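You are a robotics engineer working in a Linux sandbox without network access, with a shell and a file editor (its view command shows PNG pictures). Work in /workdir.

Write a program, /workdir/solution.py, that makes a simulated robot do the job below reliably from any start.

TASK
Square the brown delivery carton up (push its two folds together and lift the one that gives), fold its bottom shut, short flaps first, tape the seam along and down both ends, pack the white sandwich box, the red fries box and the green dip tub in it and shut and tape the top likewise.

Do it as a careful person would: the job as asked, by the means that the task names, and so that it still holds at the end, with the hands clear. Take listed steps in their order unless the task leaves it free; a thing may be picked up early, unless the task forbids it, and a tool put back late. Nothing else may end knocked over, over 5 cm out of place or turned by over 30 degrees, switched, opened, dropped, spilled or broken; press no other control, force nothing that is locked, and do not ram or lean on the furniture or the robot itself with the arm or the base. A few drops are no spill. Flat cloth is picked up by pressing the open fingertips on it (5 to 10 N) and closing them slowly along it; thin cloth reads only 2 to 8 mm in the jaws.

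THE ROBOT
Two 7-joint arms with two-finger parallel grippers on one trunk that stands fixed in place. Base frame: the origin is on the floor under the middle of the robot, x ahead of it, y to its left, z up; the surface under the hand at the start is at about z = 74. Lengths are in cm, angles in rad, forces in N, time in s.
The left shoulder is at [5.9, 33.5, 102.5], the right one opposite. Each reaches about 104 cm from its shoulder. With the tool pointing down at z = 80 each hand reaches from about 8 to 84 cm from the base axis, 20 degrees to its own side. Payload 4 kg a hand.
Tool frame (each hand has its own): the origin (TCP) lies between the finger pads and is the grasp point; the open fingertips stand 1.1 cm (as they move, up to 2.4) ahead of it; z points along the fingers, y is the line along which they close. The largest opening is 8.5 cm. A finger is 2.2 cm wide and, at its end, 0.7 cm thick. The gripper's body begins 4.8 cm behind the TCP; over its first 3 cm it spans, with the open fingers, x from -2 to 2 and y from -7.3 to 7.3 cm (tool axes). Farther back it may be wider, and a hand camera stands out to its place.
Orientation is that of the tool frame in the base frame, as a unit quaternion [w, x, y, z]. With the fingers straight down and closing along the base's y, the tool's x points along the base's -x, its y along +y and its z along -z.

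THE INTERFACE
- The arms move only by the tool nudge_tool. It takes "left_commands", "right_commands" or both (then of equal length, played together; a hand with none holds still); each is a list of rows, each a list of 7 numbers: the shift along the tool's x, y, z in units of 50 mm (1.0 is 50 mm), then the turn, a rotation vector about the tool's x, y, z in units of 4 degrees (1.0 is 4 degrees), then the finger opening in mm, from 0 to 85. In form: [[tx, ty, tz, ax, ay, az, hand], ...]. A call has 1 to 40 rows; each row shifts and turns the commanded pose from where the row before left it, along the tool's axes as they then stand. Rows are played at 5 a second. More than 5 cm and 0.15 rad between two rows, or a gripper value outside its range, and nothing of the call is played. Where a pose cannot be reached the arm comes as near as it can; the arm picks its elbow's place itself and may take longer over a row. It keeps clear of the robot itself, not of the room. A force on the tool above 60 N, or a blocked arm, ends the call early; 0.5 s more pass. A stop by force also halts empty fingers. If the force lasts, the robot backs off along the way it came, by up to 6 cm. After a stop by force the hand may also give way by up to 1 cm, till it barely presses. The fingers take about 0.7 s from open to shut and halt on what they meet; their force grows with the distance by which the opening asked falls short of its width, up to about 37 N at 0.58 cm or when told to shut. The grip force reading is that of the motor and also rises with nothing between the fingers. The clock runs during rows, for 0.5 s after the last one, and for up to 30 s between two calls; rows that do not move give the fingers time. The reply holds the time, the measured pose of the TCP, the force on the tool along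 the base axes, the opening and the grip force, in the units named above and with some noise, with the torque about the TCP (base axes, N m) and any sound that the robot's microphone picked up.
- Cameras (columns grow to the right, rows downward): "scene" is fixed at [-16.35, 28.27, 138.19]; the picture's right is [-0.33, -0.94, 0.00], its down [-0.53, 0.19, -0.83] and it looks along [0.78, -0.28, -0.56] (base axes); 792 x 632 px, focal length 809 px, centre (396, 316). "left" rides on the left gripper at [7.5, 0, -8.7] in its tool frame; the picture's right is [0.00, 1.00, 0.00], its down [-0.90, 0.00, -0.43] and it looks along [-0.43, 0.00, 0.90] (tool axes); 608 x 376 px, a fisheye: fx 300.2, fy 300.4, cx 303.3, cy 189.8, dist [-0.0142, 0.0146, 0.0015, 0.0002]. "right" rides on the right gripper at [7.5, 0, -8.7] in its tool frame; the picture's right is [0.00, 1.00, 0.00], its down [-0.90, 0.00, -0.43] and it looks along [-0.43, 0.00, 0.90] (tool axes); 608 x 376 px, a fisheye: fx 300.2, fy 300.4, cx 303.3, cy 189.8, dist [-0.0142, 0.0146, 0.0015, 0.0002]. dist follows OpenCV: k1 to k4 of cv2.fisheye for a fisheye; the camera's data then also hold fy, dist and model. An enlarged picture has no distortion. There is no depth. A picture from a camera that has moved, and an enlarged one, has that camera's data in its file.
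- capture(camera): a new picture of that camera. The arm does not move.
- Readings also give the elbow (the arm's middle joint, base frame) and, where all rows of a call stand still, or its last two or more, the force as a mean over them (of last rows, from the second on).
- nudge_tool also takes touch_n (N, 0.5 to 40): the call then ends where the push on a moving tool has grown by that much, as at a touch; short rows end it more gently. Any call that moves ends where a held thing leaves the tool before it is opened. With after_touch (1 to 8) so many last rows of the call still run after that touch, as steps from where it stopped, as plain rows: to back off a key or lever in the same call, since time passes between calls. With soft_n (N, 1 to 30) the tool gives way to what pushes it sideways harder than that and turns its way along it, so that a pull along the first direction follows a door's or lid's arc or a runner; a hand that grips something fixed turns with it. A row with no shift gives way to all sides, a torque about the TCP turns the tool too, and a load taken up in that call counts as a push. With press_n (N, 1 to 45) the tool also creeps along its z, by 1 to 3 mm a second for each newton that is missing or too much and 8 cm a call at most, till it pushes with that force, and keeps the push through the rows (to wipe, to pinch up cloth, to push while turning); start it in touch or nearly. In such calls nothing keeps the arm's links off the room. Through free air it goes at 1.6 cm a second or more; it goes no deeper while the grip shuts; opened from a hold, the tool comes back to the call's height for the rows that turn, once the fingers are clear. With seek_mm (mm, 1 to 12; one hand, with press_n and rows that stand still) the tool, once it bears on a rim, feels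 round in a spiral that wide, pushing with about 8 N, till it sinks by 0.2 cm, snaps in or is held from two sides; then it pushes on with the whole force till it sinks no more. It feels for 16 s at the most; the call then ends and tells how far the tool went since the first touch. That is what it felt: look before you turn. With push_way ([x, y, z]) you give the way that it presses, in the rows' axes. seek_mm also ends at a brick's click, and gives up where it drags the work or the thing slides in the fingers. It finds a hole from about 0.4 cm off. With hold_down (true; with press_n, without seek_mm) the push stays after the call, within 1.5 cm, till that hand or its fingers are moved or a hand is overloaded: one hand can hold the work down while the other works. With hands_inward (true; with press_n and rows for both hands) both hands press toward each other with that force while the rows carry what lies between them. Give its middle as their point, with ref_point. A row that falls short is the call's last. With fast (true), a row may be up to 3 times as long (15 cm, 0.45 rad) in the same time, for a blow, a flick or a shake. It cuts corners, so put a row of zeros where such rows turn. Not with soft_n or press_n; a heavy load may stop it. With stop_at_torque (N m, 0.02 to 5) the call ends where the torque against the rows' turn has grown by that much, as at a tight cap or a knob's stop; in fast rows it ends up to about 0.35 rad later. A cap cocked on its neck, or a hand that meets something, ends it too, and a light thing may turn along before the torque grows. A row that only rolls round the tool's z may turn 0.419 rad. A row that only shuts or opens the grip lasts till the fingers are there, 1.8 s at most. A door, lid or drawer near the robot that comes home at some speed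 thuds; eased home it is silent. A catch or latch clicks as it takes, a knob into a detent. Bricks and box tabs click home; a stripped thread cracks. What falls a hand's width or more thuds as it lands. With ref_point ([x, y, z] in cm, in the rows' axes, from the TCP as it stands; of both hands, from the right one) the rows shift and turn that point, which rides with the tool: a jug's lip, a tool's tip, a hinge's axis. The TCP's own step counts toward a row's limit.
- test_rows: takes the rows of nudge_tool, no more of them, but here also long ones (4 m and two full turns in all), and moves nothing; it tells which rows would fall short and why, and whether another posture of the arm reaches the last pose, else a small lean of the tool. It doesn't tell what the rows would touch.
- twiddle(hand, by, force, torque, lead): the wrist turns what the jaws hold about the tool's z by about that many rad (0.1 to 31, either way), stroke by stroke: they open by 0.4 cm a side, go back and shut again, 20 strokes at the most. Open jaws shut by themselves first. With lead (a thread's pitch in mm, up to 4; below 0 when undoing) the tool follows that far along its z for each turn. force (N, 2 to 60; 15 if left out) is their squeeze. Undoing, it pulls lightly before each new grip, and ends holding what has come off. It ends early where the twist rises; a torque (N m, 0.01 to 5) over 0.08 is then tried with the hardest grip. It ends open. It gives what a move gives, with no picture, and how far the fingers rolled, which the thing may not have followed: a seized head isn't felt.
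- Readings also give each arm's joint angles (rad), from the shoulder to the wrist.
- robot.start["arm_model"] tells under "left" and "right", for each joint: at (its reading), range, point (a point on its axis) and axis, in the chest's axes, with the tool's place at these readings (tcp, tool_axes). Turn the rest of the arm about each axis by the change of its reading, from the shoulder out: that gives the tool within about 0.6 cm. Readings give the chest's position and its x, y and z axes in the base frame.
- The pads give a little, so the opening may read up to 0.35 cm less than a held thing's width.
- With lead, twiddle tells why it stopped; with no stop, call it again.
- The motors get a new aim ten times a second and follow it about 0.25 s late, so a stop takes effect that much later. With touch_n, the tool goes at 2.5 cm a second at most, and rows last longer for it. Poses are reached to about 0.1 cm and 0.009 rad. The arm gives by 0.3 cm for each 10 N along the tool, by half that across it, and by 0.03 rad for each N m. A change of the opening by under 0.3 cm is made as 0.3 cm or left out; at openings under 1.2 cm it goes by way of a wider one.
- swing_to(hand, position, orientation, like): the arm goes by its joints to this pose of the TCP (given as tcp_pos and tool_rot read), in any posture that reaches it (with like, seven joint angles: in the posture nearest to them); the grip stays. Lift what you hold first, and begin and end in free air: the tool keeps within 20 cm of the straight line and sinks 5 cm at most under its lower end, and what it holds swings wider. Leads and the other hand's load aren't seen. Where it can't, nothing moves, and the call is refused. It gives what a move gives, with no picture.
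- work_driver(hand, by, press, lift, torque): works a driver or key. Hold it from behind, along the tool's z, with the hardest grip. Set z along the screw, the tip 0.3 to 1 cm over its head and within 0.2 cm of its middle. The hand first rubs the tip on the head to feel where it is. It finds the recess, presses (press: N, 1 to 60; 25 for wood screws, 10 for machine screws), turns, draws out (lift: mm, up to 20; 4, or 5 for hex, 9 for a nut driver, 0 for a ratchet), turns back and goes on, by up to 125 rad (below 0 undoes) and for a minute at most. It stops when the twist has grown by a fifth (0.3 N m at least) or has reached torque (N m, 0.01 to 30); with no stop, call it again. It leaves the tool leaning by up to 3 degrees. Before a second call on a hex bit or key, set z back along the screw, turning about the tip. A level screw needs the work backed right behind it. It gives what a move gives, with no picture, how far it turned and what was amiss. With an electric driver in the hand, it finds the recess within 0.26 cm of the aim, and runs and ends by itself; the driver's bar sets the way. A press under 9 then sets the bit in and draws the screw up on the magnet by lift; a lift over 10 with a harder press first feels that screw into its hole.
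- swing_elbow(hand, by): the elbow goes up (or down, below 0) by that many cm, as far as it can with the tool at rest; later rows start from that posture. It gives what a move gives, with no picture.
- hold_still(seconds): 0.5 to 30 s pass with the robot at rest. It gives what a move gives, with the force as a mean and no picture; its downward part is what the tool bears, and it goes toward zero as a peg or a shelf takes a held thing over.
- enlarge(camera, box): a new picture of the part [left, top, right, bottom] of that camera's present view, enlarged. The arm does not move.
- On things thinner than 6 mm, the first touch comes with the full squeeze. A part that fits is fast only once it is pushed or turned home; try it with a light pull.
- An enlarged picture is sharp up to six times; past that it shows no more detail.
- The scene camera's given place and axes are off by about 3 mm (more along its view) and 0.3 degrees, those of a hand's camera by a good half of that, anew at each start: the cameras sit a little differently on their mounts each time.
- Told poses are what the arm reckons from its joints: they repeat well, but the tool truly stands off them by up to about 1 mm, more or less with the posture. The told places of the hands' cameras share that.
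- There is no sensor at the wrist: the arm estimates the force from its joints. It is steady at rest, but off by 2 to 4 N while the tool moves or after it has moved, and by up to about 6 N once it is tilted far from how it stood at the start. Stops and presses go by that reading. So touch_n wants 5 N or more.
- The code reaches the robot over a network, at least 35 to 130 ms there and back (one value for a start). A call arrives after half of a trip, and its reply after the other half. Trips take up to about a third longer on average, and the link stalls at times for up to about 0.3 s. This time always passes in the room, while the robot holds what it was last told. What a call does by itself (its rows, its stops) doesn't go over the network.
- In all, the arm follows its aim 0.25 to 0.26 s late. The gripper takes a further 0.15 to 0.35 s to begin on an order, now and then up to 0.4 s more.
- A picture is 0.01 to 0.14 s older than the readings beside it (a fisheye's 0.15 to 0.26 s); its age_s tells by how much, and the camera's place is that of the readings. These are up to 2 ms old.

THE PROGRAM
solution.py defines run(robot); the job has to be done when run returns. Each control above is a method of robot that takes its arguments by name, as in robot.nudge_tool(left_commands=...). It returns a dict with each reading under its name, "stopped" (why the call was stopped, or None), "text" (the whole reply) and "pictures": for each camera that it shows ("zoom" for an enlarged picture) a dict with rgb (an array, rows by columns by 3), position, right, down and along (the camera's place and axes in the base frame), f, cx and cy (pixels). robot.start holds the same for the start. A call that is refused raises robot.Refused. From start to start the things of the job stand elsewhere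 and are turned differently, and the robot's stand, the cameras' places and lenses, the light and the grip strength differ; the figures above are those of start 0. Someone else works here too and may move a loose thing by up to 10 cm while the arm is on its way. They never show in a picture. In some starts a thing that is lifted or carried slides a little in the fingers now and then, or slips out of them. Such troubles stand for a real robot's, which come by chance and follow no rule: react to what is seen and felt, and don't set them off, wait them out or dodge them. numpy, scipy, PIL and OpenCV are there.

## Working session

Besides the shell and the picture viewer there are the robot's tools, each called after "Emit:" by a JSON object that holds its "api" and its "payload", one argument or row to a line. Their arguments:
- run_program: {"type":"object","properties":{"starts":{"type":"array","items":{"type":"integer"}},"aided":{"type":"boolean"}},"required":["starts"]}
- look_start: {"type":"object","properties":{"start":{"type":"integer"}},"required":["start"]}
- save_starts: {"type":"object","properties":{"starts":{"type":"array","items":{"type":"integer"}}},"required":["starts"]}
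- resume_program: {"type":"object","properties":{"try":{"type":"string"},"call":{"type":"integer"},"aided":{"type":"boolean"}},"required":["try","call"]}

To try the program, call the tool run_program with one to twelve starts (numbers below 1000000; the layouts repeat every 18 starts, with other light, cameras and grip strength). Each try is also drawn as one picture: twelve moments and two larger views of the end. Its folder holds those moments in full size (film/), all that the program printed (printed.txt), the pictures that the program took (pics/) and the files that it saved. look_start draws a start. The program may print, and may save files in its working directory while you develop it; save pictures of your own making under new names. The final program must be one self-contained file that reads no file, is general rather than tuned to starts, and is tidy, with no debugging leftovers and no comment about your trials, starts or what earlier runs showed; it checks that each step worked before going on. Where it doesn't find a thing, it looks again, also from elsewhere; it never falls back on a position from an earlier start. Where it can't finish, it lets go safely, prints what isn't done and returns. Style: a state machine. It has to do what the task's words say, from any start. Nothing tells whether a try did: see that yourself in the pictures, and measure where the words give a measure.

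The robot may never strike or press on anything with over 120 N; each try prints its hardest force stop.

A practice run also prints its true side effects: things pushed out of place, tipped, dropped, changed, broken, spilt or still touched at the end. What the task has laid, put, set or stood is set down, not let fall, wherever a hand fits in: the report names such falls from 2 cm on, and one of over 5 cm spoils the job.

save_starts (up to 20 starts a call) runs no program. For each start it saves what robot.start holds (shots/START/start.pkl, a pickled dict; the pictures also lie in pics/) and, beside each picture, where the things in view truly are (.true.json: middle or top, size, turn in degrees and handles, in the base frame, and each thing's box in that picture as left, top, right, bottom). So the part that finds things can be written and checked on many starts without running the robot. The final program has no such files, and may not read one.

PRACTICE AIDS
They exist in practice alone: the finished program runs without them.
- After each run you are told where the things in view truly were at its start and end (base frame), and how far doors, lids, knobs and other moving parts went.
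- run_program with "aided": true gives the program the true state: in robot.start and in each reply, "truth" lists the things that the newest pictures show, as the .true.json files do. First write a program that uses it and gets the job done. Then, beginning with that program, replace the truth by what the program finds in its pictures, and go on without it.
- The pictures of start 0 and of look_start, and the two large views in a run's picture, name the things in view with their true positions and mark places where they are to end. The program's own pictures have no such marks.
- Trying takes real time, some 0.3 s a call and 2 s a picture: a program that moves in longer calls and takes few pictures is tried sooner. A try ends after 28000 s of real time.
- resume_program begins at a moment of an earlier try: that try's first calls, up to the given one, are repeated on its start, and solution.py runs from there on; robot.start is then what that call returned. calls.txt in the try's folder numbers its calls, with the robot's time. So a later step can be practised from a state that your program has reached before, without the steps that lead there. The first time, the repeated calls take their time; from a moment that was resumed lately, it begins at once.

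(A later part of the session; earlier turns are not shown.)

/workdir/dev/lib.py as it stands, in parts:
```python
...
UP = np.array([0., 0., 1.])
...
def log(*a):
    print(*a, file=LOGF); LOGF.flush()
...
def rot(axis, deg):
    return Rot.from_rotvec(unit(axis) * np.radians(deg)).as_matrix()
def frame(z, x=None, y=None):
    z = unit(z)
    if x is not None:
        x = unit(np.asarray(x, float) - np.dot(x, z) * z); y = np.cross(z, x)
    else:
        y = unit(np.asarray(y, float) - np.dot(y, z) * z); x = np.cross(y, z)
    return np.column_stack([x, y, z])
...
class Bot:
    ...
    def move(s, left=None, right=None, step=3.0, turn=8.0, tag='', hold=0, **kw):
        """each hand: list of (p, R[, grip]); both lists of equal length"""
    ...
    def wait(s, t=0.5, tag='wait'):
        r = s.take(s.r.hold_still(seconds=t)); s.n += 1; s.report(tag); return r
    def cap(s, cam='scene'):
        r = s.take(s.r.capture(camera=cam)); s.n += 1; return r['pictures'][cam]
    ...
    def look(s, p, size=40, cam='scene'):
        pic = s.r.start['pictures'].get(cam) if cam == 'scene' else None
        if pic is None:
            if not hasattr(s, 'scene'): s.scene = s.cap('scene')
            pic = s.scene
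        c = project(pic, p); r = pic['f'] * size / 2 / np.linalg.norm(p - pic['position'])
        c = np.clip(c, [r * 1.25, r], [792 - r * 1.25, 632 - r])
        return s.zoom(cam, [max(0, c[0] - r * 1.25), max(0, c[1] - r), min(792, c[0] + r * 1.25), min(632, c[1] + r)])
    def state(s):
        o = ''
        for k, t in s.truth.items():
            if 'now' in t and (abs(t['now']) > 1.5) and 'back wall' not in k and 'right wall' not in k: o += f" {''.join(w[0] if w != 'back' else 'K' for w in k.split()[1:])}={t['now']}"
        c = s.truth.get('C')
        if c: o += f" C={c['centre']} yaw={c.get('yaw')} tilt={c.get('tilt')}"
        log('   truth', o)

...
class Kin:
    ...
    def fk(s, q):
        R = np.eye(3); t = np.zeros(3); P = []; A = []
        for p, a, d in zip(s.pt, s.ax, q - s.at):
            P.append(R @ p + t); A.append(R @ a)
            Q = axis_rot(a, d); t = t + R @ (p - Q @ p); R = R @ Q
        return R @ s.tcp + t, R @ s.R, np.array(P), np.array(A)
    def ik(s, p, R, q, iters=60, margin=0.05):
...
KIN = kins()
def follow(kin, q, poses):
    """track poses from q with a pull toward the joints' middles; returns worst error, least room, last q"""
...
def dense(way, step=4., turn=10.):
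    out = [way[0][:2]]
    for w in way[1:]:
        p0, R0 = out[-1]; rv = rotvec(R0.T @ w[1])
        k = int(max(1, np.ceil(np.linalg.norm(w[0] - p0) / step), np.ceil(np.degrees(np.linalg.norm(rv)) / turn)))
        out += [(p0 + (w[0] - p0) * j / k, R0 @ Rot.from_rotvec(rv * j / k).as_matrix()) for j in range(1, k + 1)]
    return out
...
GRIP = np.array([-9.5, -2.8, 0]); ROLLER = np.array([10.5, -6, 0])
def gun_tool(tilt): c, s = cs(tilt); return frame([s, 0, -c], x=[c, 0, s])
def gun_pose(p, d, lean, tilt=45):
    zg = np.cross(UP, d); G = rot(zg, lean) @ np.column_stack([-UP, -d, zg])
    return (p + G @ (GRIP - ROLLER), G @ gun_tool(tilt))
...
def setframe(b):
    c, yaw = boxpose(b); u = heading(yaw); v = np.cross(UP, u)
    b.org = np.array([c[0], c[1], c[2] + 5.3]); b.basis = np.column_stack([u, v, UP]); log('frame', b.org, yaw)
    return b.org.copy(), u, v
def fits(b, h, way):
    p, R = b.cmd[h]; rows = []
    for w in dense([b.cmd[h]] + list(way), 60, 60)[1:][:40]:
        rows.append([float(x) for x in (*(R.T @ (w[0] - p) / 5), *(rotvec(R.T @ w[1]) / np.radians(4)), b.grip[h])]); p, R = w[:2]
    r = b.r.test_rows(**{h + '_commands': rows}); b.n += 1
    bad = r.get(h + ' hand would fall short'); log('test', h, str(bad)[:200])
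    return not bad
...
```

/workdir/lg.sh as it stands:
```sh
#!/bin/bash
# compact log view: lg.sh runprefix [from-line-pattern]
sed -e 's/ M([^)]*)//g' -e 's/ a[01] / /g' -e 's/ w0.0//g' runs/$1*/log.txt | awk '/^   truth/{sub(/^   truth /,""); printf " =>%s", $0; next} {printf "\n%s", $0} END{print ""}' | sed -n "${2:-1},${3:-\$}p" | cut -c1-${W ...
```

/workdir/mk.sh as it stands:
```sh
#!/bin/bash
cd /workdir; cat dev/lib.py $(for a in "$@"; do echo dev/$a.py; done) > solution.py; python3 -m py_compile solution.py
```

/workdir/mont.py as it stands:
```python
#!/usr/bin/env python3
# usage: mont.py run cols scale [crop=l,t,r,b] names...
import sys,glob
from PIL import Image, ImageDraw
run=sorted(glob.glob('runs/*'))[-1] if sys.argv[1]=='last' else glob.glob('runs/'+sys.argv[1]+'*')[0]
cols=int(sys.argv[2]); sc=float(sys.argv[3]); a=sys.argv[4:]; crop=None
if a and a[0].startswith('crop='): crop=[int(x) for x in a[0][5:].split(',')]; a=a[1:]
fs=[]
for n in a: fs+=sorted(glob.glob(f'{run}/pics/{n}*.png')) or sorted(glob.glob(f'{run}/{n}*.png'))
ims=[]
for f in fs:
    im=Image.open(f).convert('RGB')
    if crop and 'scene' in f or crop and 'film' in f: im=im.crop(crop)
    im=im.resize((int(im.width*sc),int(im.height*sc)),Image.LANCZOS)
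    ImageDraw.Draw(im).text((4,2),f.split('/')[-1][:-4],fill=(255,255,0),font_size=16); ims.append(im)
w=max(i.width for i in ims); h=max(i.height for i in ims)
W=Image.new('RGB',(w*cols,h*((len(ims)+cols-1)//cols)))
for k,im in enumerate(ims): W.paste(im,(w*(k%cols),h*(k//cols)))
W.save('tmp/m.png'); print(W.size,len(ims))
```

View /workdir/tmp/m.png

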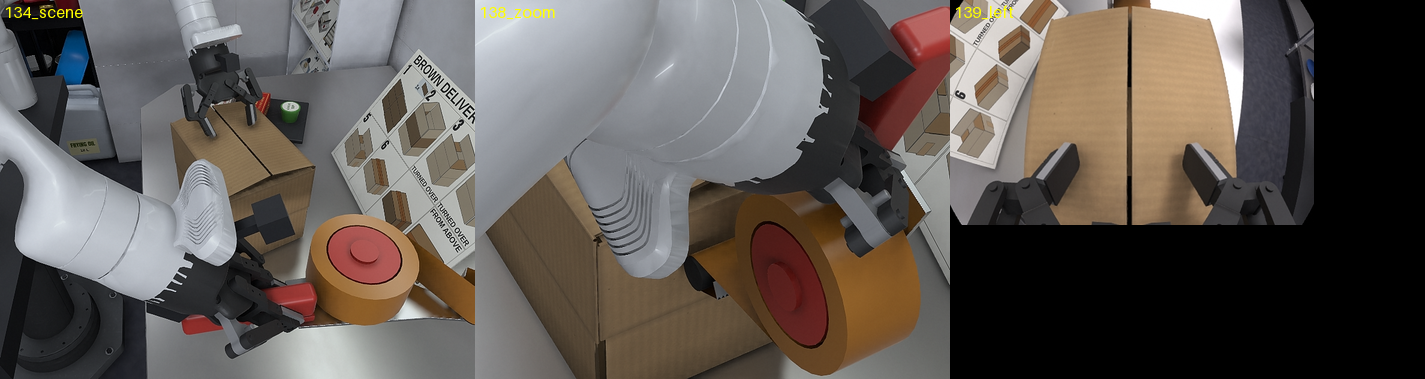

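```bash
cd /workdir; python3 - <<'E'
s=open('dev/lib.py').read()
s=s.replace("return frame([s, 0, -c], x=[c, 0, s])","return frame([s, 0, -c], x=[-c, 0, -s])")
s+='''
def glide(b, h, way, **kw):
    """straight to way[0], turning the way that the joints would"""
    kin = KIN[h]; q0 = np.array(b.last[h + '_joint angles']); best = None
    for q7 in (-2.5, 0, 2.5):
        q, e = kin.ik(*way[0][:2], np.r_[q0[0], .8, np.clip(q0[2], -1.2, 0) , 1.4, .4, .9, q7])
        if e > 3e-3 or q[5] < 0: continue
        e, room, _ = follow(kin, q, dense(way))
        if best is None or room - 20 * e > best[0]: best = (room - 20 * e, q)
    q1 = best[1]; log('glide', best)
    p0, R0 = b.cmd[h]; path = [(p0 + (way[0][0] - p0) * f, kin.fk(q0 + (q1 - q0) * f)[1]) for f in (.25, .5, .75)] + [way[0]]
    fits(b, h, path + list(way[1:])); b.move(**{h: path}, step=4, **kw); log('   q', b.last[h + '_joint angles'])
'''
open('dev/lib.py','w').write(s)
E
cat > dev/exp12.py <<'E'
def run(robot):
    b = Bot(robot); b.cap()
    c, u, v = setframe(b)
    b.move(left=(b.cmd['left'][0] + 8 * UP, None))
    hub = np.array([66.15, -58.1, 77.]); Rt = gun_tool(45); g = hub + GRIP
    b.move(right=(b.cmd['right'][0] + 15 * u, None), step=4)
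    glide(b, 'right', [(g + 25 * UP, Rt), (g + 8 * UP, Rt), (g, Rt)])
    b.move(right=[(g + 8 * UP, Rt, 50), (g, Rt, 50)], step=2); b.look(g, 40); b.move(right=(None, None, 0)); b.wait()
    b.move(right=[(g + 6 * UP, None), (g + 28 * UP, None)], step=2)
    Rl = rot(v, -40) @ frame(-UP, x=u)
    Pr = lambda h: (c - 3 * u + h * UP - Rl @ [-1.1, 0, 1.1], Rl, 85)
    b.move(left=[Pr(12), Pr(7)]); b.move(left=[Pr(0)], step=1); b.move(left=Pr(-2.2), step=.4, hold=3); b.state()
    G = lambda x, h, lean: gun_pose(c + x * u + h * UP, -u, lean)
    way = [G(26, 6, -20), G(18, -4, -20), G(14, -4, -20), G(14, 1, -10), G(0, 1, 10), G(-14, 1, 50), G(-14, -5, 58)]
    glide(b, 'right', way)
    b.move(right=[G(17, -4, -20), G(14.6, -4, -20)], step=1.5, hold=3); b.look(c + 12 * u, 25); b.cap('right')
E
./mk.sh exp12
```

```text
(no output)
```

Emit:
{"api": "resume_program", "payload": {
  "try": "014_start12",
  "call": 85,
  "aided": true
}}

```text
start 12: the program ran to its end; ended at 290 s after 18 calls; force stops 0; side effects: order carton back bottom is still touched; order carton front bottom is still touched; order gun is still touched; picture: runs/018_start12/film.png
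truly, at the start (base frame, cm): brown delivery carton middle [58.5, -17.5, 74.2], turned -90.0 degrees; white sandwich box middle [61.9, 16.9, 77.3], turned 70.0 degrees; brown delivery carton inside top [54.0, -17.5, 82.8], turned -90.0 degrees; red fries box middle [70.8, 13.4, 77.2], turned 65.0 degrees; green dip tub middle [79.1, 10.1, 77.1], turned 68.0 degrees; brown delivery carton back bottom flap middle [49.1, -34.5, 75.2], turned to 0.0 degrees (shut 90.0, open 0.0); brown delivery carton right bottom flap middle [49.5, -38.0, 74.5], turned to -0.0 degrees (shut 90.0, open 0.0); brown delivery carton back wall middle [58.5, -34.5, 75.2], turned to 178.0 degrees (shut 90.0, open 0.0); brown delivery carton front bottom flap middle [49.1, -17.5, 74.2], turned to 0.0 degrees (shut 90.0, open 0.0); brown delivery carton right wall middle [58.5, -38.0, 74.5], turned to 2.0 degrees (shut 90.0, open 0.0); brown delivery carton left bottom flap middle [49.5, -14.0, 74.9], turned to 0.0 degrees (shut 90.0, open 0.0); black order board middle [70.3, 13.6, 74.6], turned 68.0 degrees; brown delivery carton left wall middle [58.5, -14.0, 74.9], turned to 2.0 degrees (shut 90.0, open 0.0); brown delivery carton back top flap middle [67.9, -34.5, 75.2], turned to 0.0 degrees (shut 90.0, open 0.0); brown delivery carton right top flap middle [67.5, -38.0, 74.5], turned to -0.0 degrees (shut 90.0, open 0.0); brown delivery carton front top flap middle [67.9, -17.5, 74.2], turned to 0.0 degrees (shut 90.0, open 0.0)
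truly, at the end (base frame, cm): brown delivery carton middle [51.7, -22.8, 87.6], turned -72.0 degrees; white sandwich box middle [62.0, 17.1, 77.3], turned 70.0 degrees; brown delivery carton inside top [59.9, -20.1, 92.1], turned -72.0 degrees; red fries box middle [70.8, 13.4, 77.2], turned 65.0 degrees; green dip tub middle [79.1, 10.1, 77.1], turned 68.0 degrees; brown delivery carton front bottom flap middle [55.8, -21.5, 92.7], turned to 90.3 degrees (shut 90.0, open 0.0); brown delivery carton back bottom flap middle [64.1, -18.8, 92.7], turned to 90.3 degrees (shut 90.0, open 0.0); brown delivery carton left bottom flap middle [57.5, -12.7, 92.3], turned to 90.0 degrees (shut 90.0, open 0.0); red tape gun middle [67.4, -43.1, 100.4], turned 108.0 degrees; brown delivery carton right bottom flap middle [62.4, -27.6, 92.3], turned to 90.0 degrees (shut 90.0, open 0.0); brown delivery carton back wall middle [68.2, -17.5, 87.6], turned to 90.1 degrees (shut 90.0, open 0.0); brown delivery carton left wall middle [56.2, -8.6, 87.6], turned to 89.9 degrees (shut 90.0, open 0.0); brown delivery carton right wall middle [63.7, -31.7, 87.6], turned to 89.9 degrees (shut 90.0, open 0.0); brown delivery carton left top flap middle [56.2, -8.6, 78.6], turned to -0.0 degrees (shut 90.0, open 0.0); brown delivery carton front top flap middle [51.7, -22.8, 78.3], turned to 0.7 degrees (shut 90.0, open 0.0); brown delivery carton right top flap middle [63.7, -31.7, 78.6], turned to -0.0 degrees (shut 90.0, open 0.0)
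truly, parts that move: brown delivery carton back bottom flap turns from 90 (shut) to 0 (open) degrees: 0 at the start, 0 to 90.3 on the way, 90.3 at the end; brown delivery carton right bottom flap turns from 90 (shut) to 0 (open) degrees: -0 at the start, -0 to 90 on the way, 90 at the end; brown delivery carton back wall turns from 90 (shut) to 0 (open) degrees: 178 at the start, 90.1 to 178 on the way, 90.1 at the end; brown delivery carton front bottom flap turns from 90 (shut) to 0 (open) degrees: 0 at the start, 0 to 90.3 on the way, 90.3 at the end; brown delivery carton right wall turns from 90 (shut) to 0 (open) degrees: 2 at the start, 2 to 89.9 on the way, 89.9 at the end; brown delivery carton left bottom flap turns from 90 (shut) to 0 (open) degrees: 0 at the start, 0 to 90 on the way, 90 at the end; brown delivery carton left wall turns from 90 (shut) to 0 (open) degrees: 2 at the start, 2 to 89.9 on the way, 89.9 at the end; brown delivery carton back top flap turns from 90 (shut) to 0 (open) degrees: 0 at the start, 0 to 0.6 on the way, 0.5 at the end
```

```bash
cd /workdir; ./lg.sh 018 | sed 's/ tilt=90//';  ./mont.py 018 3 .6 '1[2-9]*'; tail -1 runs/018*/calls.txt
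```

```text
frame [ 59.9  -20.15  92.9 ] -71.78857063943856
[2]  |l p(-17.7 4.4 12.9) e(0.1 0.1 0.0) F(0.9 1.4 -2.0) w4.0
[3]  |r p(24.8 5.7 15.1) e(0.0 0.1 -0.1) F(-1.6 -1.7 0.4) w8.51
glide (np.float64(0.5127214991679281), array([-1.4 ,  0.51, -0.91,  1.81, -0.22,  0.36, -2.27]))
test right None
[5]  |r p(37.7 -15.8 9.1) e(0.0 0.1 -0.0) F(-4.4 -2.3 0.9) w8.51
   q [-0.911, 0.361, -0.185, 1.827, -0.953, 0.555, -1.651]
[6]  |r p(37.8 -15.8 -16.0) e(0.1 0.0 -0.1) F(-3.0 -3.3 0.9) w5.04
[8]  |r p(37.7 -15.8 -15.9) e(0.0 0.1 -0.0) F(-4.3 -2.5 1.1) w2.21
[9] wait |l p(-17.7 4.4 12.9) e(0.1 0.0 0.0) F(0.7 0.6 -1.3) w4.0 |r p(37.7 -15.8 -15.9) e(0.0 0.0 -0.0) F(-3.7 -2.0 1.3) w2.21
[10]  |r p(37.7 -15.8 11.9) e(0.0 0.0 -0.2) F(-2.0 -1.8 -1.4) w2.21
[11]  |l p(-2.8 -0.0 8.6) e(0.1 -0.0 0.0) F(0.3 -2.6 -1.0) w8.51
[12]  |l p(-2.7 -0.1 2.6) e(0.2 -0.1 1.0) F(3.2 -0.3 11.4) w8.79
[13]  |l p(-2.6 -0.1 1.2) e(0.2 -0.1 1.9) F(-0.5 -1.2 22.9) w8.79 => lbf=90.0 lw=89.9 Kbf=90.3 rbf=90.0 fbf=90.3 C=[51.7, -22.8, 87.6] yaw=-72.0
glide (np.float64(0.5835792547833489), array([-0.75,  0.72, -0.27,  0.79, -0.62,  1.36,  0.78]))
test right row 9, 10 (row 9: the arm would meet the other arm; short by 17.8 cm and 0.454 rad; another posture of the arm reaches the last pose)
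[15]  |r p(35.8 0.1 23.5) e(-0.0 0.1 -0.2) F(-3.5 -1.3 -3.1) w2.21
   q [-0.894, 0.791, -0.724, 0.773, -0.253, 1.293, 0.628]
[16]  |r p(24.5 -0.0 13.6) e(0.1 -0.0 -0.1) F(-1.9 -1.7 -2.4) w2.21
(1425, 379) 3
103 290.0 s capture
```

View /workdir/tmp/m.png

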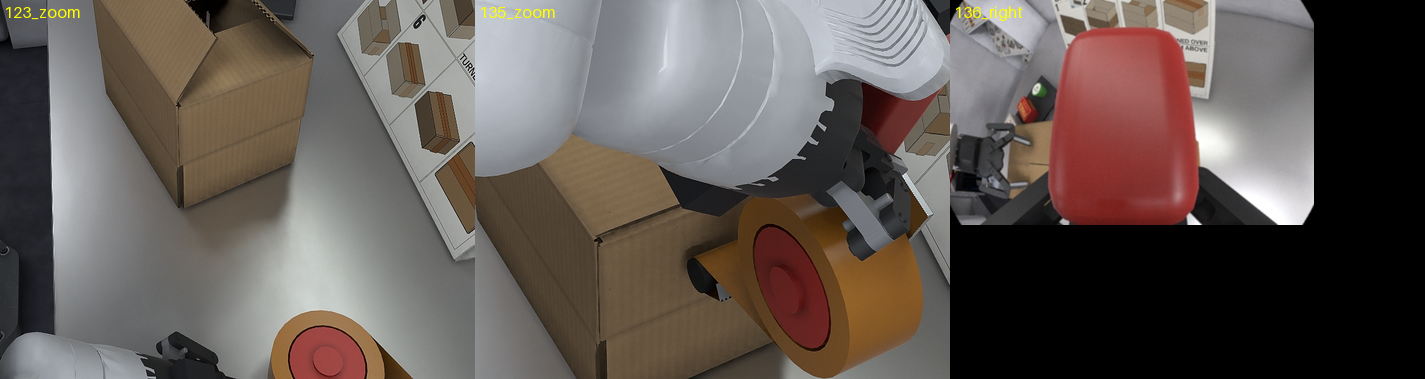

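```bash
cd /workdir; ls dev runs; cat dev/lib.py
```

```text
dev:
exp1.py
exp10.py
exp11.py
exp12.py
exp13.py
exp2.py
exp3.py
exp4.py
exp5.py
exp6.py
exp7.py
exp8.py
exp9.py
k1.py
k2.py
k3.py
k4.py
k5.py
k6.py
k7.py
layouts.json
lib.py
util.py

runs:
002_start4
003_start4
004_start4
005_start12
005_start14
006_start14
007_start12
008_start12
008_start5
009_start12
009_start14
010_start12
011_start12
012_start12
013_start12
014_start12
015_start12
016_start12
017_start12
018_start12
import numpy as np, json, time
import cv2
from scipy.spatial.transform import Rotation as Rot, Slerp
np.set_printoptions(precision=2, suppress=True, linewidth=160)
UP = np.array([0., 0., 1.])
LOGF = open('log.txt', 'w')
def log(*a):
    print(*a, file=LOGF); LOGF.flush()
def unit(v):
    v = np.asarray(v, float); return v / np.linalg.norm(v)
def rot(axis, deg):
    return Rot.from_rotvec(unit(axis) * np.radians(deg)).as_matrix()
def frame(z, x=None, y=None):
    z = unit(z)
    if x is not None:
        x = unit(np.asarray(x, float) - np.dot(x, z) * z); y = np.cross(z, x)
    else:
        y = unit(np.asarray(y, float) - np.dot(y, z) * z); x = np.cross(y, z)
    return np.column_stack([x, y, z])
def q2m(q): return Rot.from_quat([q[1], q[2], q[3], q[0]]).as_matrix()
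def m2q(R):
    q = Rot.from_matrix(R).as_quat(); return [float(q[3]), float(q[0]), float(q[1]), float(q[2])]
def ang(Ra, Rb): return np.linalg.norm(Rot.from_matrix(Ra.T @ Rb).as_rotvec())

class Bot:
    def __init__(s, robot):
        s.r = robot; s.last = robot.start; s.truth = {}; s.n = 0
        s.cmd = {}; s.grip = {}; s.basis = np.eye(3); s.org = np.zeros(3)
        s.take(robot.start)
        if 'left_tcp_pos' not in robot.start:
            s.take(robot.hold_still(seconds=0.5))
        for h in ('left', 'right'):
            s.sync(h); s.grip[h] = min(85., max(0., s.last[h + '_width'] * 10))
    def take(s, r):
        if 'left_tcp_pos' in r: s.last = r
        for t in r.get('truth', []) or []: s.truth[t['name'].replace('brown delivery carton', 'C')] = t
        return r
    def pose(s, h): return np.array(s.last[h + '_tcp_pos'], float), q2m(s.last[h + '_tool_rot'])
    def force(s, h): return np.array(s.last[h + '_ft_force'], float)
    def sync(s, h): s.cmd[h] = s.pose(h)
    def report(s, tag='', hands=('left', 'right')):
        o = f"[{s.n}] {tag}"
        B = s.basis
        f = lambda v, n=1: '(' + ' '.join(f'{x:.{n}f}' for x in v) + ')'
        for h in hands:
            p, R = s.pose(h)
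            o += f" |{h[0]} p{f((p - s.org) @ B)} e{f((p - s.cmd[h][0]) @ B)} a{np.degrees(ang(R, s.cmd[h][1])):.0f} F{f(s.force(h) @ B)} M{f(np.array(s.last[h+'_moment']) @ B, 2)} w{s.last[h + '_width']}"
        if s.last.get('stopped'): o += ' STOP ' + str(s.last['stopped'])[10:70]
        log(o)
    def move(s, left=None, right=None, step=3.0, turn=8.0, tag='', hold=0, **kw):
        """each hand: list of (p, R[, grip]); both lists of equal length"""
        ways = {h: w for h, w in (('left', left), ('right', right)) if w is not None}
        for h in ways:
            if isinstance(ways[h], tuple): ways[h] = [ways[h]]
        n = max(len(w) for w in ways.values())
        seq = {h: [] for h in ways}
        cur = {h: (*s.cmd[h], s.grip[h]) for h in ways}
        for i in range(n):
            goal = {}
            k = 1
            for h, w in ways.items():
                g = w[min(i, len(w) - 1)]
                p = cur[h][0] if g[0] is None else np.asarray(g[0], float)
                R = cur[h][1] if g[1] is None else g[1]
                goal[h] = (p, R, g[2] if len(g) > 2 else cur[h][2])
                k = max(k, int(np.ceil(np.linalg.norm(p - cur[h][0]) / step - 1e-6)), int(np.ceil(np.degrees(ang(cur[h][1], R)) / turn - 1e-6)))
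            for h in ways:
                p0, R0, _ = cur[h]; p1, R1, g = goal[h]
                rv = Rot.from_matrix(R0.T @ R1).as_rotvec()
                for j in range(1, k + 1):
                    seq[h].append((p0 + (p1 - p0) * j / k, R0 @ Rot.from_rotvec(rv * j / k).as_matrix(), g))
                cur[h] = goal[h]
        for h in ways: seq[h] += [seq[h][-1]] * hold
        total = len(next(iter(seq.values())))
        for a in range(0, total, 40):
            args = dict(kw)
            for h in ways:
                p, R = s.cmd[h]; rows = []
                for p1, R1, g in seq[h][a:a + 40]:
                    rows.append([float(v) for v in (*(R.T @ (p1 - p) / 5), *(Rot.from_matrix(R.T @ R1).as_rotvec() / np.radians(4)), g)])
                    p, R = p1, R1
                s.cmd[h] = (p, R); s.grip[h] = g
                args[h + '_commands'] = rows
            r = s.take(s.r.nudge_tool(**args)); s.n += 1
            s.report(tag, ways)
            extra = [l for l in r['text'].split('\n') if not l.startswith(('time_s', 'left_', 'right_', 'chest', 'left joints', 'right joints', 'stop'))]
            if extra: log('   +', extra)
            for h in ways:
                if h + ' hand out of reach' in r['text']: s.sync(h)
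            if r['stopped'] or 'press_n' in kw or 'soft_n' in kw:
                for h in (s.cmd if 'measured one' in str(r['stopped']) else ways): s.sync(h)
            if r['stopped']: break
        return r
    def swing(s, h, p, R, like=None):
        kw = {} if like is None else dict(like=[float(x) for x in like])
        r = s.take(s.r.swing_to(hand=h, position=[float(x) for x in p], orientation=m2q(R), **kw)); s.n += 1
        s.cmd[h] = (np.array(p, float), R); s.report('swing', [h]); s.sync(h)
        log('   q', s.last[h + '_joint angles'])
        return r
    def wait(s, t=0.5, tag='wait'):
        r = s.take(s.r.hold_still(seconds=t)); s.n += 1; s.report(tag); return r
    def cap(s, cam='scene'):
        r = s.take(s.r.capture(camera=cam)); s.n += 1; return r['pictures'][cam]
    def zoom(s, cam, box):
        r = s.take(s.r.enlarge(camera=cam, box=[int(x) for x in box])); s.n += 1; return r['pictures']['zoom']
    def look(s, p, size=40, cam='scene'):
        pic = s.r.start['pictures'].get(cam) if cam == 'scene' else None
        if pic is None:
            if not hasattr(s, 'scene'): s.scene = s.cap('scene')
            pic = s.scene
        c = project(pic, p); r = pic['f'] * size / 2 / np.linalg.norm(p - pic['position'])
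        c = np.clip(c, [r * 1.25, r], [792 - r * 1.25, 632 - r])
        return s.zoom(cam, [max(0, c[0] - r * 1.25), max(0, c[1] - r), min(792, c[0] + r * 1.25), min(632, c[1] + r)])
    def state(s):
        o = ''
        for k, t in s.truth.items():
            if 'now' in t and (abs(t['now']) > 1.5) and 'back wall' not in k and 'right wall' not in k: o += f" {''.join(w[0] if w != 'back' else 'K' for w in k.split()[1:])}={t['now']}"
        c = s.truth.get('C')
        if c: o += f" C={c['centre']} yaw={c.get('yaw')} tilt={c.get('tilt')}"
        log('   truth', o)

def axis_rot(a, t):
    K = np.array([[0, -a[2], a[1]], [a[2], 0, -a[0]], [-a[1], a[0], 0]])
    return np.eye(3) + np.sin(t) * K + (1 - np.cos(t)) * K @ K
def rotvec(R):
    w = np.array([R[2, 1] - R[1, 2], R[0, 2] - R[2, 0], R[1, 0] - R[0, 1]]) / 2
    s, c = np.linalg.norm(w), (np.trace(R) - 1) / 2
    if s < 1e-3 and c < 0: return Rot.from_matrix(R).as_rotvec()
    return w * (np.arctan2(s, c) / s if s > 1e-9 else 1.)
class Kin:
    def __init__(s, start, h):
        m = start['arm_model'][h]
        C = np.array(start['chest axes']).T; c = np.array(start['chest position'])
        s.at = np.array(m['at']); s.lim = np.array(m['range'])
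        s.pt = np.array(m['point']) @ C.T + c
        s.ax = np.array([unit(C @ a) for a in m['axis']])
        s.tcp = C @ m['tcp'] + c
        U, _, V = np.linalg.svd(C @ np.array(m['tool_axes']).T); s.R = U @ V
    def fk(s, q):
        R = np.eye(3); t = np.zeros(3); P = []; A = []
        for p, a, d in zip(s.pt, s.ax, q - s.at):
            P.append(R @ p + t); A.append(R @ a)
            Q = axis_rot(a, d); t = t + R @ (p - Q @ p); R = R @ Q
        return R @ s.tcp + t, R @ s.R, np.array(P), np.array(A)
    def ik(s, p, R, q, iters=60, margin=0.05):
        q = np.array(q, float)
        for _ in range(iters):
            p0, R0, P, A = s.fk(q)
            e = np.r_[(p - p0) / 30, rotvec(R @ R0.T)]
            if np.linalg.norm(e) < 1e-3: break
            J = np.vstack([np.cross(A, p0 - P).T / 30, A.T])
            free = np.ones(7)
            for _ in range(2):
                Jf = J * free
                dq = Jf.T @ np.linalg.solve(Jf @ Jf.T + 2e-3 * np.eye(6), e)
                hit = ((q <= s.lim[:, 0] + margin) & (dq < 0)) | ((q >= s.lim[:, 1] - margin) & (dq > 0))
                if not hit.any(): break
                free[hit] = 0
            q = np.clip(q + dq * min(1, .4 / np.abs(dq).max()), s.lim[:, 0] + margin, s.lim[:, 1] - margin)
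        return q, np.linalg.norm(e)
def postures(kin, h, p, R, n=24, seed=0):
    rng = np.random.default_rng(seed); out = []
    for i in range(n):
        q0 = np.array([rng.uniform(-1.2, 1.2), rng.uniform(.3, 1.3), rng.uniform(-1.5, 1.5), rng.uniform(.8, 2), rng.uniform(-1.5, 1.5), rng.uniform(-1.5, 1.5), rng.uniform(-2.5, 2.5)])
        q, e = kin.ik(p, R, q0)
        if e < 3e-3:
            P = kin.fk(q)[2]
            room = np.minimum(q - kin.lim[:, 0], kin.lim[:, 1] - q)
            out.append((np.minimum(room, .7).sum() + .02 * min(P[3][2] - 74, 55), q, P[3]))
    return sorted(out, key=lambda o: -o[0])

def project(pic, P):
    d = np.asarray(P, float) - pic['position']
    x, y, z = d @ pic['right'], d @ pic['down'], d @ pic['along']
    if pic.get('model') == 'fisheye':
        r = np.hypot(x, y) + 1e-9; t = np.arctan2(r, z); k = pic['dist']; t2 = t * t
        s = t * (1 + t2 * (k[0] + t2 * (k[1] + t2 * (k[2] + t2 * k[3])))) / r
        px = np.stack([pic['cx'] + pic['f'] * x * s, pic['cy'] + pic['fy'] * y * s], -1)
        px[t > 1.1] = -1e4
        return px
    z = np.where(z > 1e-3, z, 1e-3)
    return np.stack([pic['cx'] + pic['f'] * x / z, pic['cy'] + pic['f'] * y / z], -1)
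def ray(pic, px):
    px = np.asarray(px, float)
    x = (px[..., 0] - pic['cx']) / pic['f']; y = (px[..., 1] - pic['cy']) / pic.get('fy', pic['f'])
    z = np.ones_like(x)
    if pic.get('model') == 'fisheye':
        r = np.hypot(x, y) + 1e-9; t = r.copy(); k = pic['dist']
        for _ in range(8):
            t2 = t * t; t = r / (1 + t2 * (k[0] + t2 * (k[1] + t2 * (k[2] + t2 * k[3]))))
        x, y, z = x * np.sin(t) / r, y * np.sin(t) / r, np.cos(t)
    d = x[..., None] * pic['right'] + y[..., None] * pic['down'] + z[..., None] * pic['along']
    return d / np.linalg.norm(d, axis=-1, keepdims=True)
def hit(pic, px, z):
    d = ray(pic, px); return pic['position'] + d * ((z - pic['position'][2]) / d[..., 2])[..., None]
def rectify(pic, o, a, b, ra, rb, res):
    """picture of the plane o + s a + t b; columns along a, rows along b"""
    s, t = np.meshgrid(np.arange(ra[0], ra[1], res), np.arange(rb[0], rb[1], res))
    px = project(pic, o + s[..., None] * a + t[..., None] * b).astype(np.float32)
    return cv2.remap(np.ascontiguousarray(pic['rgb']), px[..., 0], px[..., 1], cv2.INTER_LINEAR)

def kins():
    import pickle
    st = pickle.load(open('/workdir/shots/0/start.pkl', 'rb'))
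    return {h: Kin(st, h) for h in ('left', 'right')}
KIN = kins()
def follow(kin, q, poses):
    """track poses from q with a pull toward the joints' middles; returns worst error, least room, last q"""
    worst = 0; room = 9
    mid = np.array([0, .7, 0, 1.4, 0, 0, 0])
    for p, R in poses:
        for _ in range(2):
            span = (kin.lim[:, 1] - kin.lim[:, 0]) / 2
            x = (q - kin.lim.mean(1)) / span
            q, e = kin.ik(p, R, q - .15 * x ** 5 * span, iters=12)
        worst = max(worst, e); room = min(room, np.minimum(q - kin.lim[:, 0], kin.lim[:, 1] - q).min())
    return worst, room, q
def dense(way, step=4., turn=10.):
    out = [way[0][:2]]
    for w in way[1:]:
        p0, R0 = out[-1]; rv = rotvec(R0.T @ w[1])
        k = int(max(1, np.ceil(np.linalg.norm(w[0] - p0) / step), np.ceil(np.degrees(np.linalg.norm(rv)) / turn)))
        out += [(p0 + (w[0] - p0) * j / k, R0 @ Rot.from_rotvec(rv * j / k).as_matrix()) for j in range(1, k + 1)]
    return out
def best_posture(h, way, near=None, n=16):
    kin = KIN[h]; way = dense(way); best = None
    for sc, q, el in postures(kin, h, *way[0], n=n):
        if q[1] < 0 or el[2] < 100: continue
        e, room, q1 = follow(kin, q, way)
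        side = el[1] * (1 if h == 'left' else -1)
        score = min(room, .45) - 20 * e + .002 * min(side, 45) - (0 if near is None else .02 * np.abs(q - near).sum())
        if best is None or score > best[0]: best = (score, q, e, room, q1)
    return best
def tip_pose(R, corner, push, L=2.3, half=(1.1, .7)):
    """TCP such that the closed fingertips' lowest leading corner lies at corner"""
    cs = np.array([R @ [sx * half[0], sy * half[1], L] for sx in (1, -1) for sy in (1, -1)])
    c = cs[np.argmax(cs @ (push - .05 * UP))]
    return corner - c
def heading(deg): return np.array([np.cos(np.radians(deg)), np.sin(np.radians(deg)), 0.])
def cs(deg): return np.cos(np.radians(deg)), np.sin(np.radians(deg))
GRIP = np.array([-9.5, -2.8, 0]); ROLLER = np.array([10.5, -6, 0])
def gun_tool(tilt): c, s = cs(tilt); return frame([s, 0, -c], x=[-c, 0, -s])
def gun_pose(p, d, lean, tilt=45):
    zg = np.cross(UP, d); G = rot(zg, lean) @ np.column_stack([-UP, -d, zg])
    return (p + G @ (GRIP - ROLLER), G @ gun_tool(tilt))
def squeeze_pose(c, u, side, beta, mid, phi, half=12.4, ahead=1.87):
    """side -1: left wall, +1: right wall; the box has turned by phi about u from the middle of its quarter turn"""
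    n = -side * u; m = rot(u, mid + phi) @ -UP; cb, sb = cs(beta)
    z = cb * n + sb * m; x = sb * n - cb * m
    R = frame(z, x=x if beta < 45 else -x)
    return (c + side * half * u - ahead * z - 1.1 * (sb * n - cb * m), R)
def go(b, h, way):
    s = best_posture(h, way, np.array(b.last[h + '_joint angles'])); log('plan', h, s and np.array(s[2:4]))
    b.swing(h, *way[0][:2], like=s[1])
def touch_pose(R, point, push, L=2.3, half=(1.1, .7)):
    """TCP such that the closed fingertips' leading corner or edge lies at point"""
    k = R.T @ push
    return (point - R @ [half[0] * np.clip(k[0] * 8, -1, 1), half[1] * np.clip(k[1] * 8, -1, 1), L], R, 0)
def boxpose(b):
    t = b.truth; l, r = np.array(t['C left wall']['centre']), np.array(t['C right wall']['centre'])
    return (l + r) / 2, np.degrees(np.arctan2(*(r - l)[1::-1]))
def setframe(b):
    c, yaw = boxpose(b); u = heading(yaw); v = np.cross(UP, u)
    b.org = np.array([c[0], c[1], c[2] + 5.3]); b.basis = np.column_stack([u, v, UP]); log('frame', b.org, yaw)
    return b.org.copy(), u, v
def fits(b, h, way):
    p, R = b.cmd[h]; rows = []
    for w in dense([b.cmd[h]] + list(way), 60, 60)[1:][:40]:
        rows.append([float(x) for x in (*(R.T @ (w[0] - p) / 5), *(rotvec(R.T @ w[1]) / np.radians(4)), b.grip[h])]); p, R = w[:2]
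    r = b.r.test_rows(**{h + '_commands': rows}); b.n += 1
    bad = r.get(h + ' hand would fall short'); log('test', h, str(bad)[:200])
    return not bad
def chain(b, h, q1, n=2):
    q0 = np.array(b.last[h + '_joint angles'])
    for k in range(1, n + 1):
        q = q0 + (q1 - q0) * k / n; p, R = KIN[h].fk(q)[:2]; log('via', p); b.swing(h, p, R, like=q)

def glide(b, h, way, **kw):
    """straight to way[0], turning the way that the joints would"""
    kin = KIN[h]; q0 = np.array(b.last[h + '_joint angles']); best = None
    for q7 in (-2.5, 0, 2.5):
        q, e = kin.ik(*way[0][:2], np.r_[q0[0], .8, np.clip(q0[2], -1.2, 0) , 1.4, .4, .9, q7])
        if e > 3e-3 or q[5] < 0: continue
        e, room, _ = follow(kin, q, dense(way))
        if best is None or room - 20 * e > best[0]: best = (room - 20 * e, q)
    q1 = best[1]; log('glide', best)
    p0, R0 = b.cmd[h]; path = [(p0 + (way[0][0] - p0) * f, kin.fk(q0 + (q1 - q0) * f)[1]) for f in (.25, .5, .75)] + [way[0]]
    fits(b, h, path + list(way[1:])); b.move(**{h: path}, step=4, **kw); log('   q', b.last[h + '_joint angles'])
```

```bash
cd /workdir; cat dev/exp12.py; cat mk.sh rk.sh lg.sh; cat mont.py; cat dev/util.py
```

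```text
def run(robot):
    b = Bot(robot); b.cap()
    c, u, v = setframe(b)
    b.move(left=(b.cmd['left'][0] + 8 * UP, None))
    hub = np.array([66.15, -58.1, 77.]); Rt = gun_tool(45); g = hub + GRIP
    b.move(right=(b.cmd['right'][0] + 15 * u, None), step=4)
    glide(b, 'right', [(g + 25 * UP, Rt), (g + 8 * UP, Rt), (g, Rt)])
    b.move(right=[(g + 8 * UP, Rt, 50), (g, Rt, 50)], step=2); b.look(g, 40); b.move(right=(None, None, 0)); b.wait()
    b.move(right=[(g + 6 * UP, None), (g + 28 * UP, None)], step=2)
    Rl = rot(v, -40) @ frame(-UP, x=u)
    Pr = lambda h: (c - 3 * u + h * UP - Rl @ [-1.1, 0, 1.1], Rl, 85)
    b.move(left=[Pr(12), Pr(7)]); b.move(left=[Pr(0)], step=1); b.move(left=Pr(-2.2), step=.4, hold=3); b.state()
    G = lambda x, h, lean: gun_pose(c + x * u + h * UP, -u, lean)
    way = [G(26, 6, -20), G(18, -4, -20), G(14, -4, -20), G(14, 1, -10), G(0, 1, 10), G(-14, 1, 50), G(-14, -5, 58)]
    glide(b, 'right', way)
    b.move(right=[G(17, -4, -20), G(14.6, -4, -20)], step=1.5, hold=3); b.look(c + 12 * u, 25); b.cap('right')
#!/bin/bash
cd /workdir; cat dev/lib.py $(for a in "$@"; do echo dev/$a.py; done) > solution.py; python3 -m py_compile solution.py
#!/bin/bash
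cat dev/lib.py dev/util.py $(for a in "$@"; do echo dev/$a.py; done) > tmp/t.py; python3 tmp/t.py
#!/bin/bash
# compact log view: lg.sh runprefix [from-line-pattern]
sed -e 's/ M([^)]*)//g' -e 's/ a[01] / /g' -e 's/ w0.0//g' runs/$1*/log.txt | awk '/^   truth/{sub(/^   truth /,""); printf " =>%s", $0; next} {printf "\n%s", $0} END{print ""}' | sed -n "${2:-1},${3:-\$}p" | cut -c1-${W:-230}
#!/usr/bin/env python3
# usage: mont.py run cols scale [crop=l,t,r,b] names...
import sys,glob
from PIL import Image, ImageDraw
run=sorted(glob.glob('runs/*'))[-1] if sys.argv[1]=='last' else glob.glob('runs/'+sys.argv[1]+'*')[0]
cols=int(sys.argv[2]); sc=float(sys.argv[3]); a=sys.argv[4:]; crop=None
if a and a[0].startswith('crop='): crop=[int(x) for x in a[0][5:].split(',')]; a=a[1:]
fs=[]
for n in a: fs+=sorted(glob.glob(f'{run}/pics/{n}*.png')) or sorted(glob.glob(f'{run}/{n}*.png'))
ims=[]
for f in fs:
    im=Image.open(f).convert('RGB')
    if crop and 'scene' in f or crop and 'film' in f: im=im.crop(crop)
    im=im.resize((int(im.width*sc),int(im.height*sc)),Image.LANCZOS)
    ImageDraw.Draw(im).text((4,2),f.split('/')[-1][:-4],fill=(255,255,0),font_size=16); ims.append(im)
w=max(i.width for i in ims); h=max(i.height for i in ims)
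W=Image.new('RGB',(w*cols,h*((len(ims)+cols-1)//cols)))
for k,im in enumerate(ims): W.paste(im,(w*(k%cols),h*(k//cols)))
W.save('tmp/m.png'); print(W.size,len(ims))
import glob
from PIL import Image
def loadpic(path):
    path=glob.glob(path+'*.png')[0][:-4]
    d=json.load(open(path+'.json'))
    d={k:(np.array(v) if isinstance(v,list) else v) for k,v in d.items()}
    d['rgb']=np.array(Image.open(path+'.png').convert('RGB')); return d
def gridded(im,ra,rb,res,step=1):
    im=im.copy(); ov=im.copy()
    for x in np.arange(np.ceil(ra[0]/step)*step,ra[1],step):
        c=int(round((x-ra[0])/res)); cv2.line(ov,(c,0),(c,im.shape[0]),(0,255,255),1)
        cv2.putText(im,f'{x:g}',(c+1,10),0,.35,(255,255,0),1);cv2.putText(ov,f'{x:g}',(c+1,10),0,.35,(255,255,0),1)
    for y in np.arange(np.ceil(rb[0]/step)*step,rb[1],step):
        c=int(round((y-rb[0])/res)); cv2.line(ov,(0,c),(im.shape[1],c),(0,255,255),1)
        cv2.putText(im,f'{y:g}',(0,c-1),0,.35,(255,255,0),1);cv2.putText(ov,f'{y:g}',(0,c-1),0,.35,(255,255,0),1)
    return cv2.addWeighted(im,.7,ov,.3,0)
```

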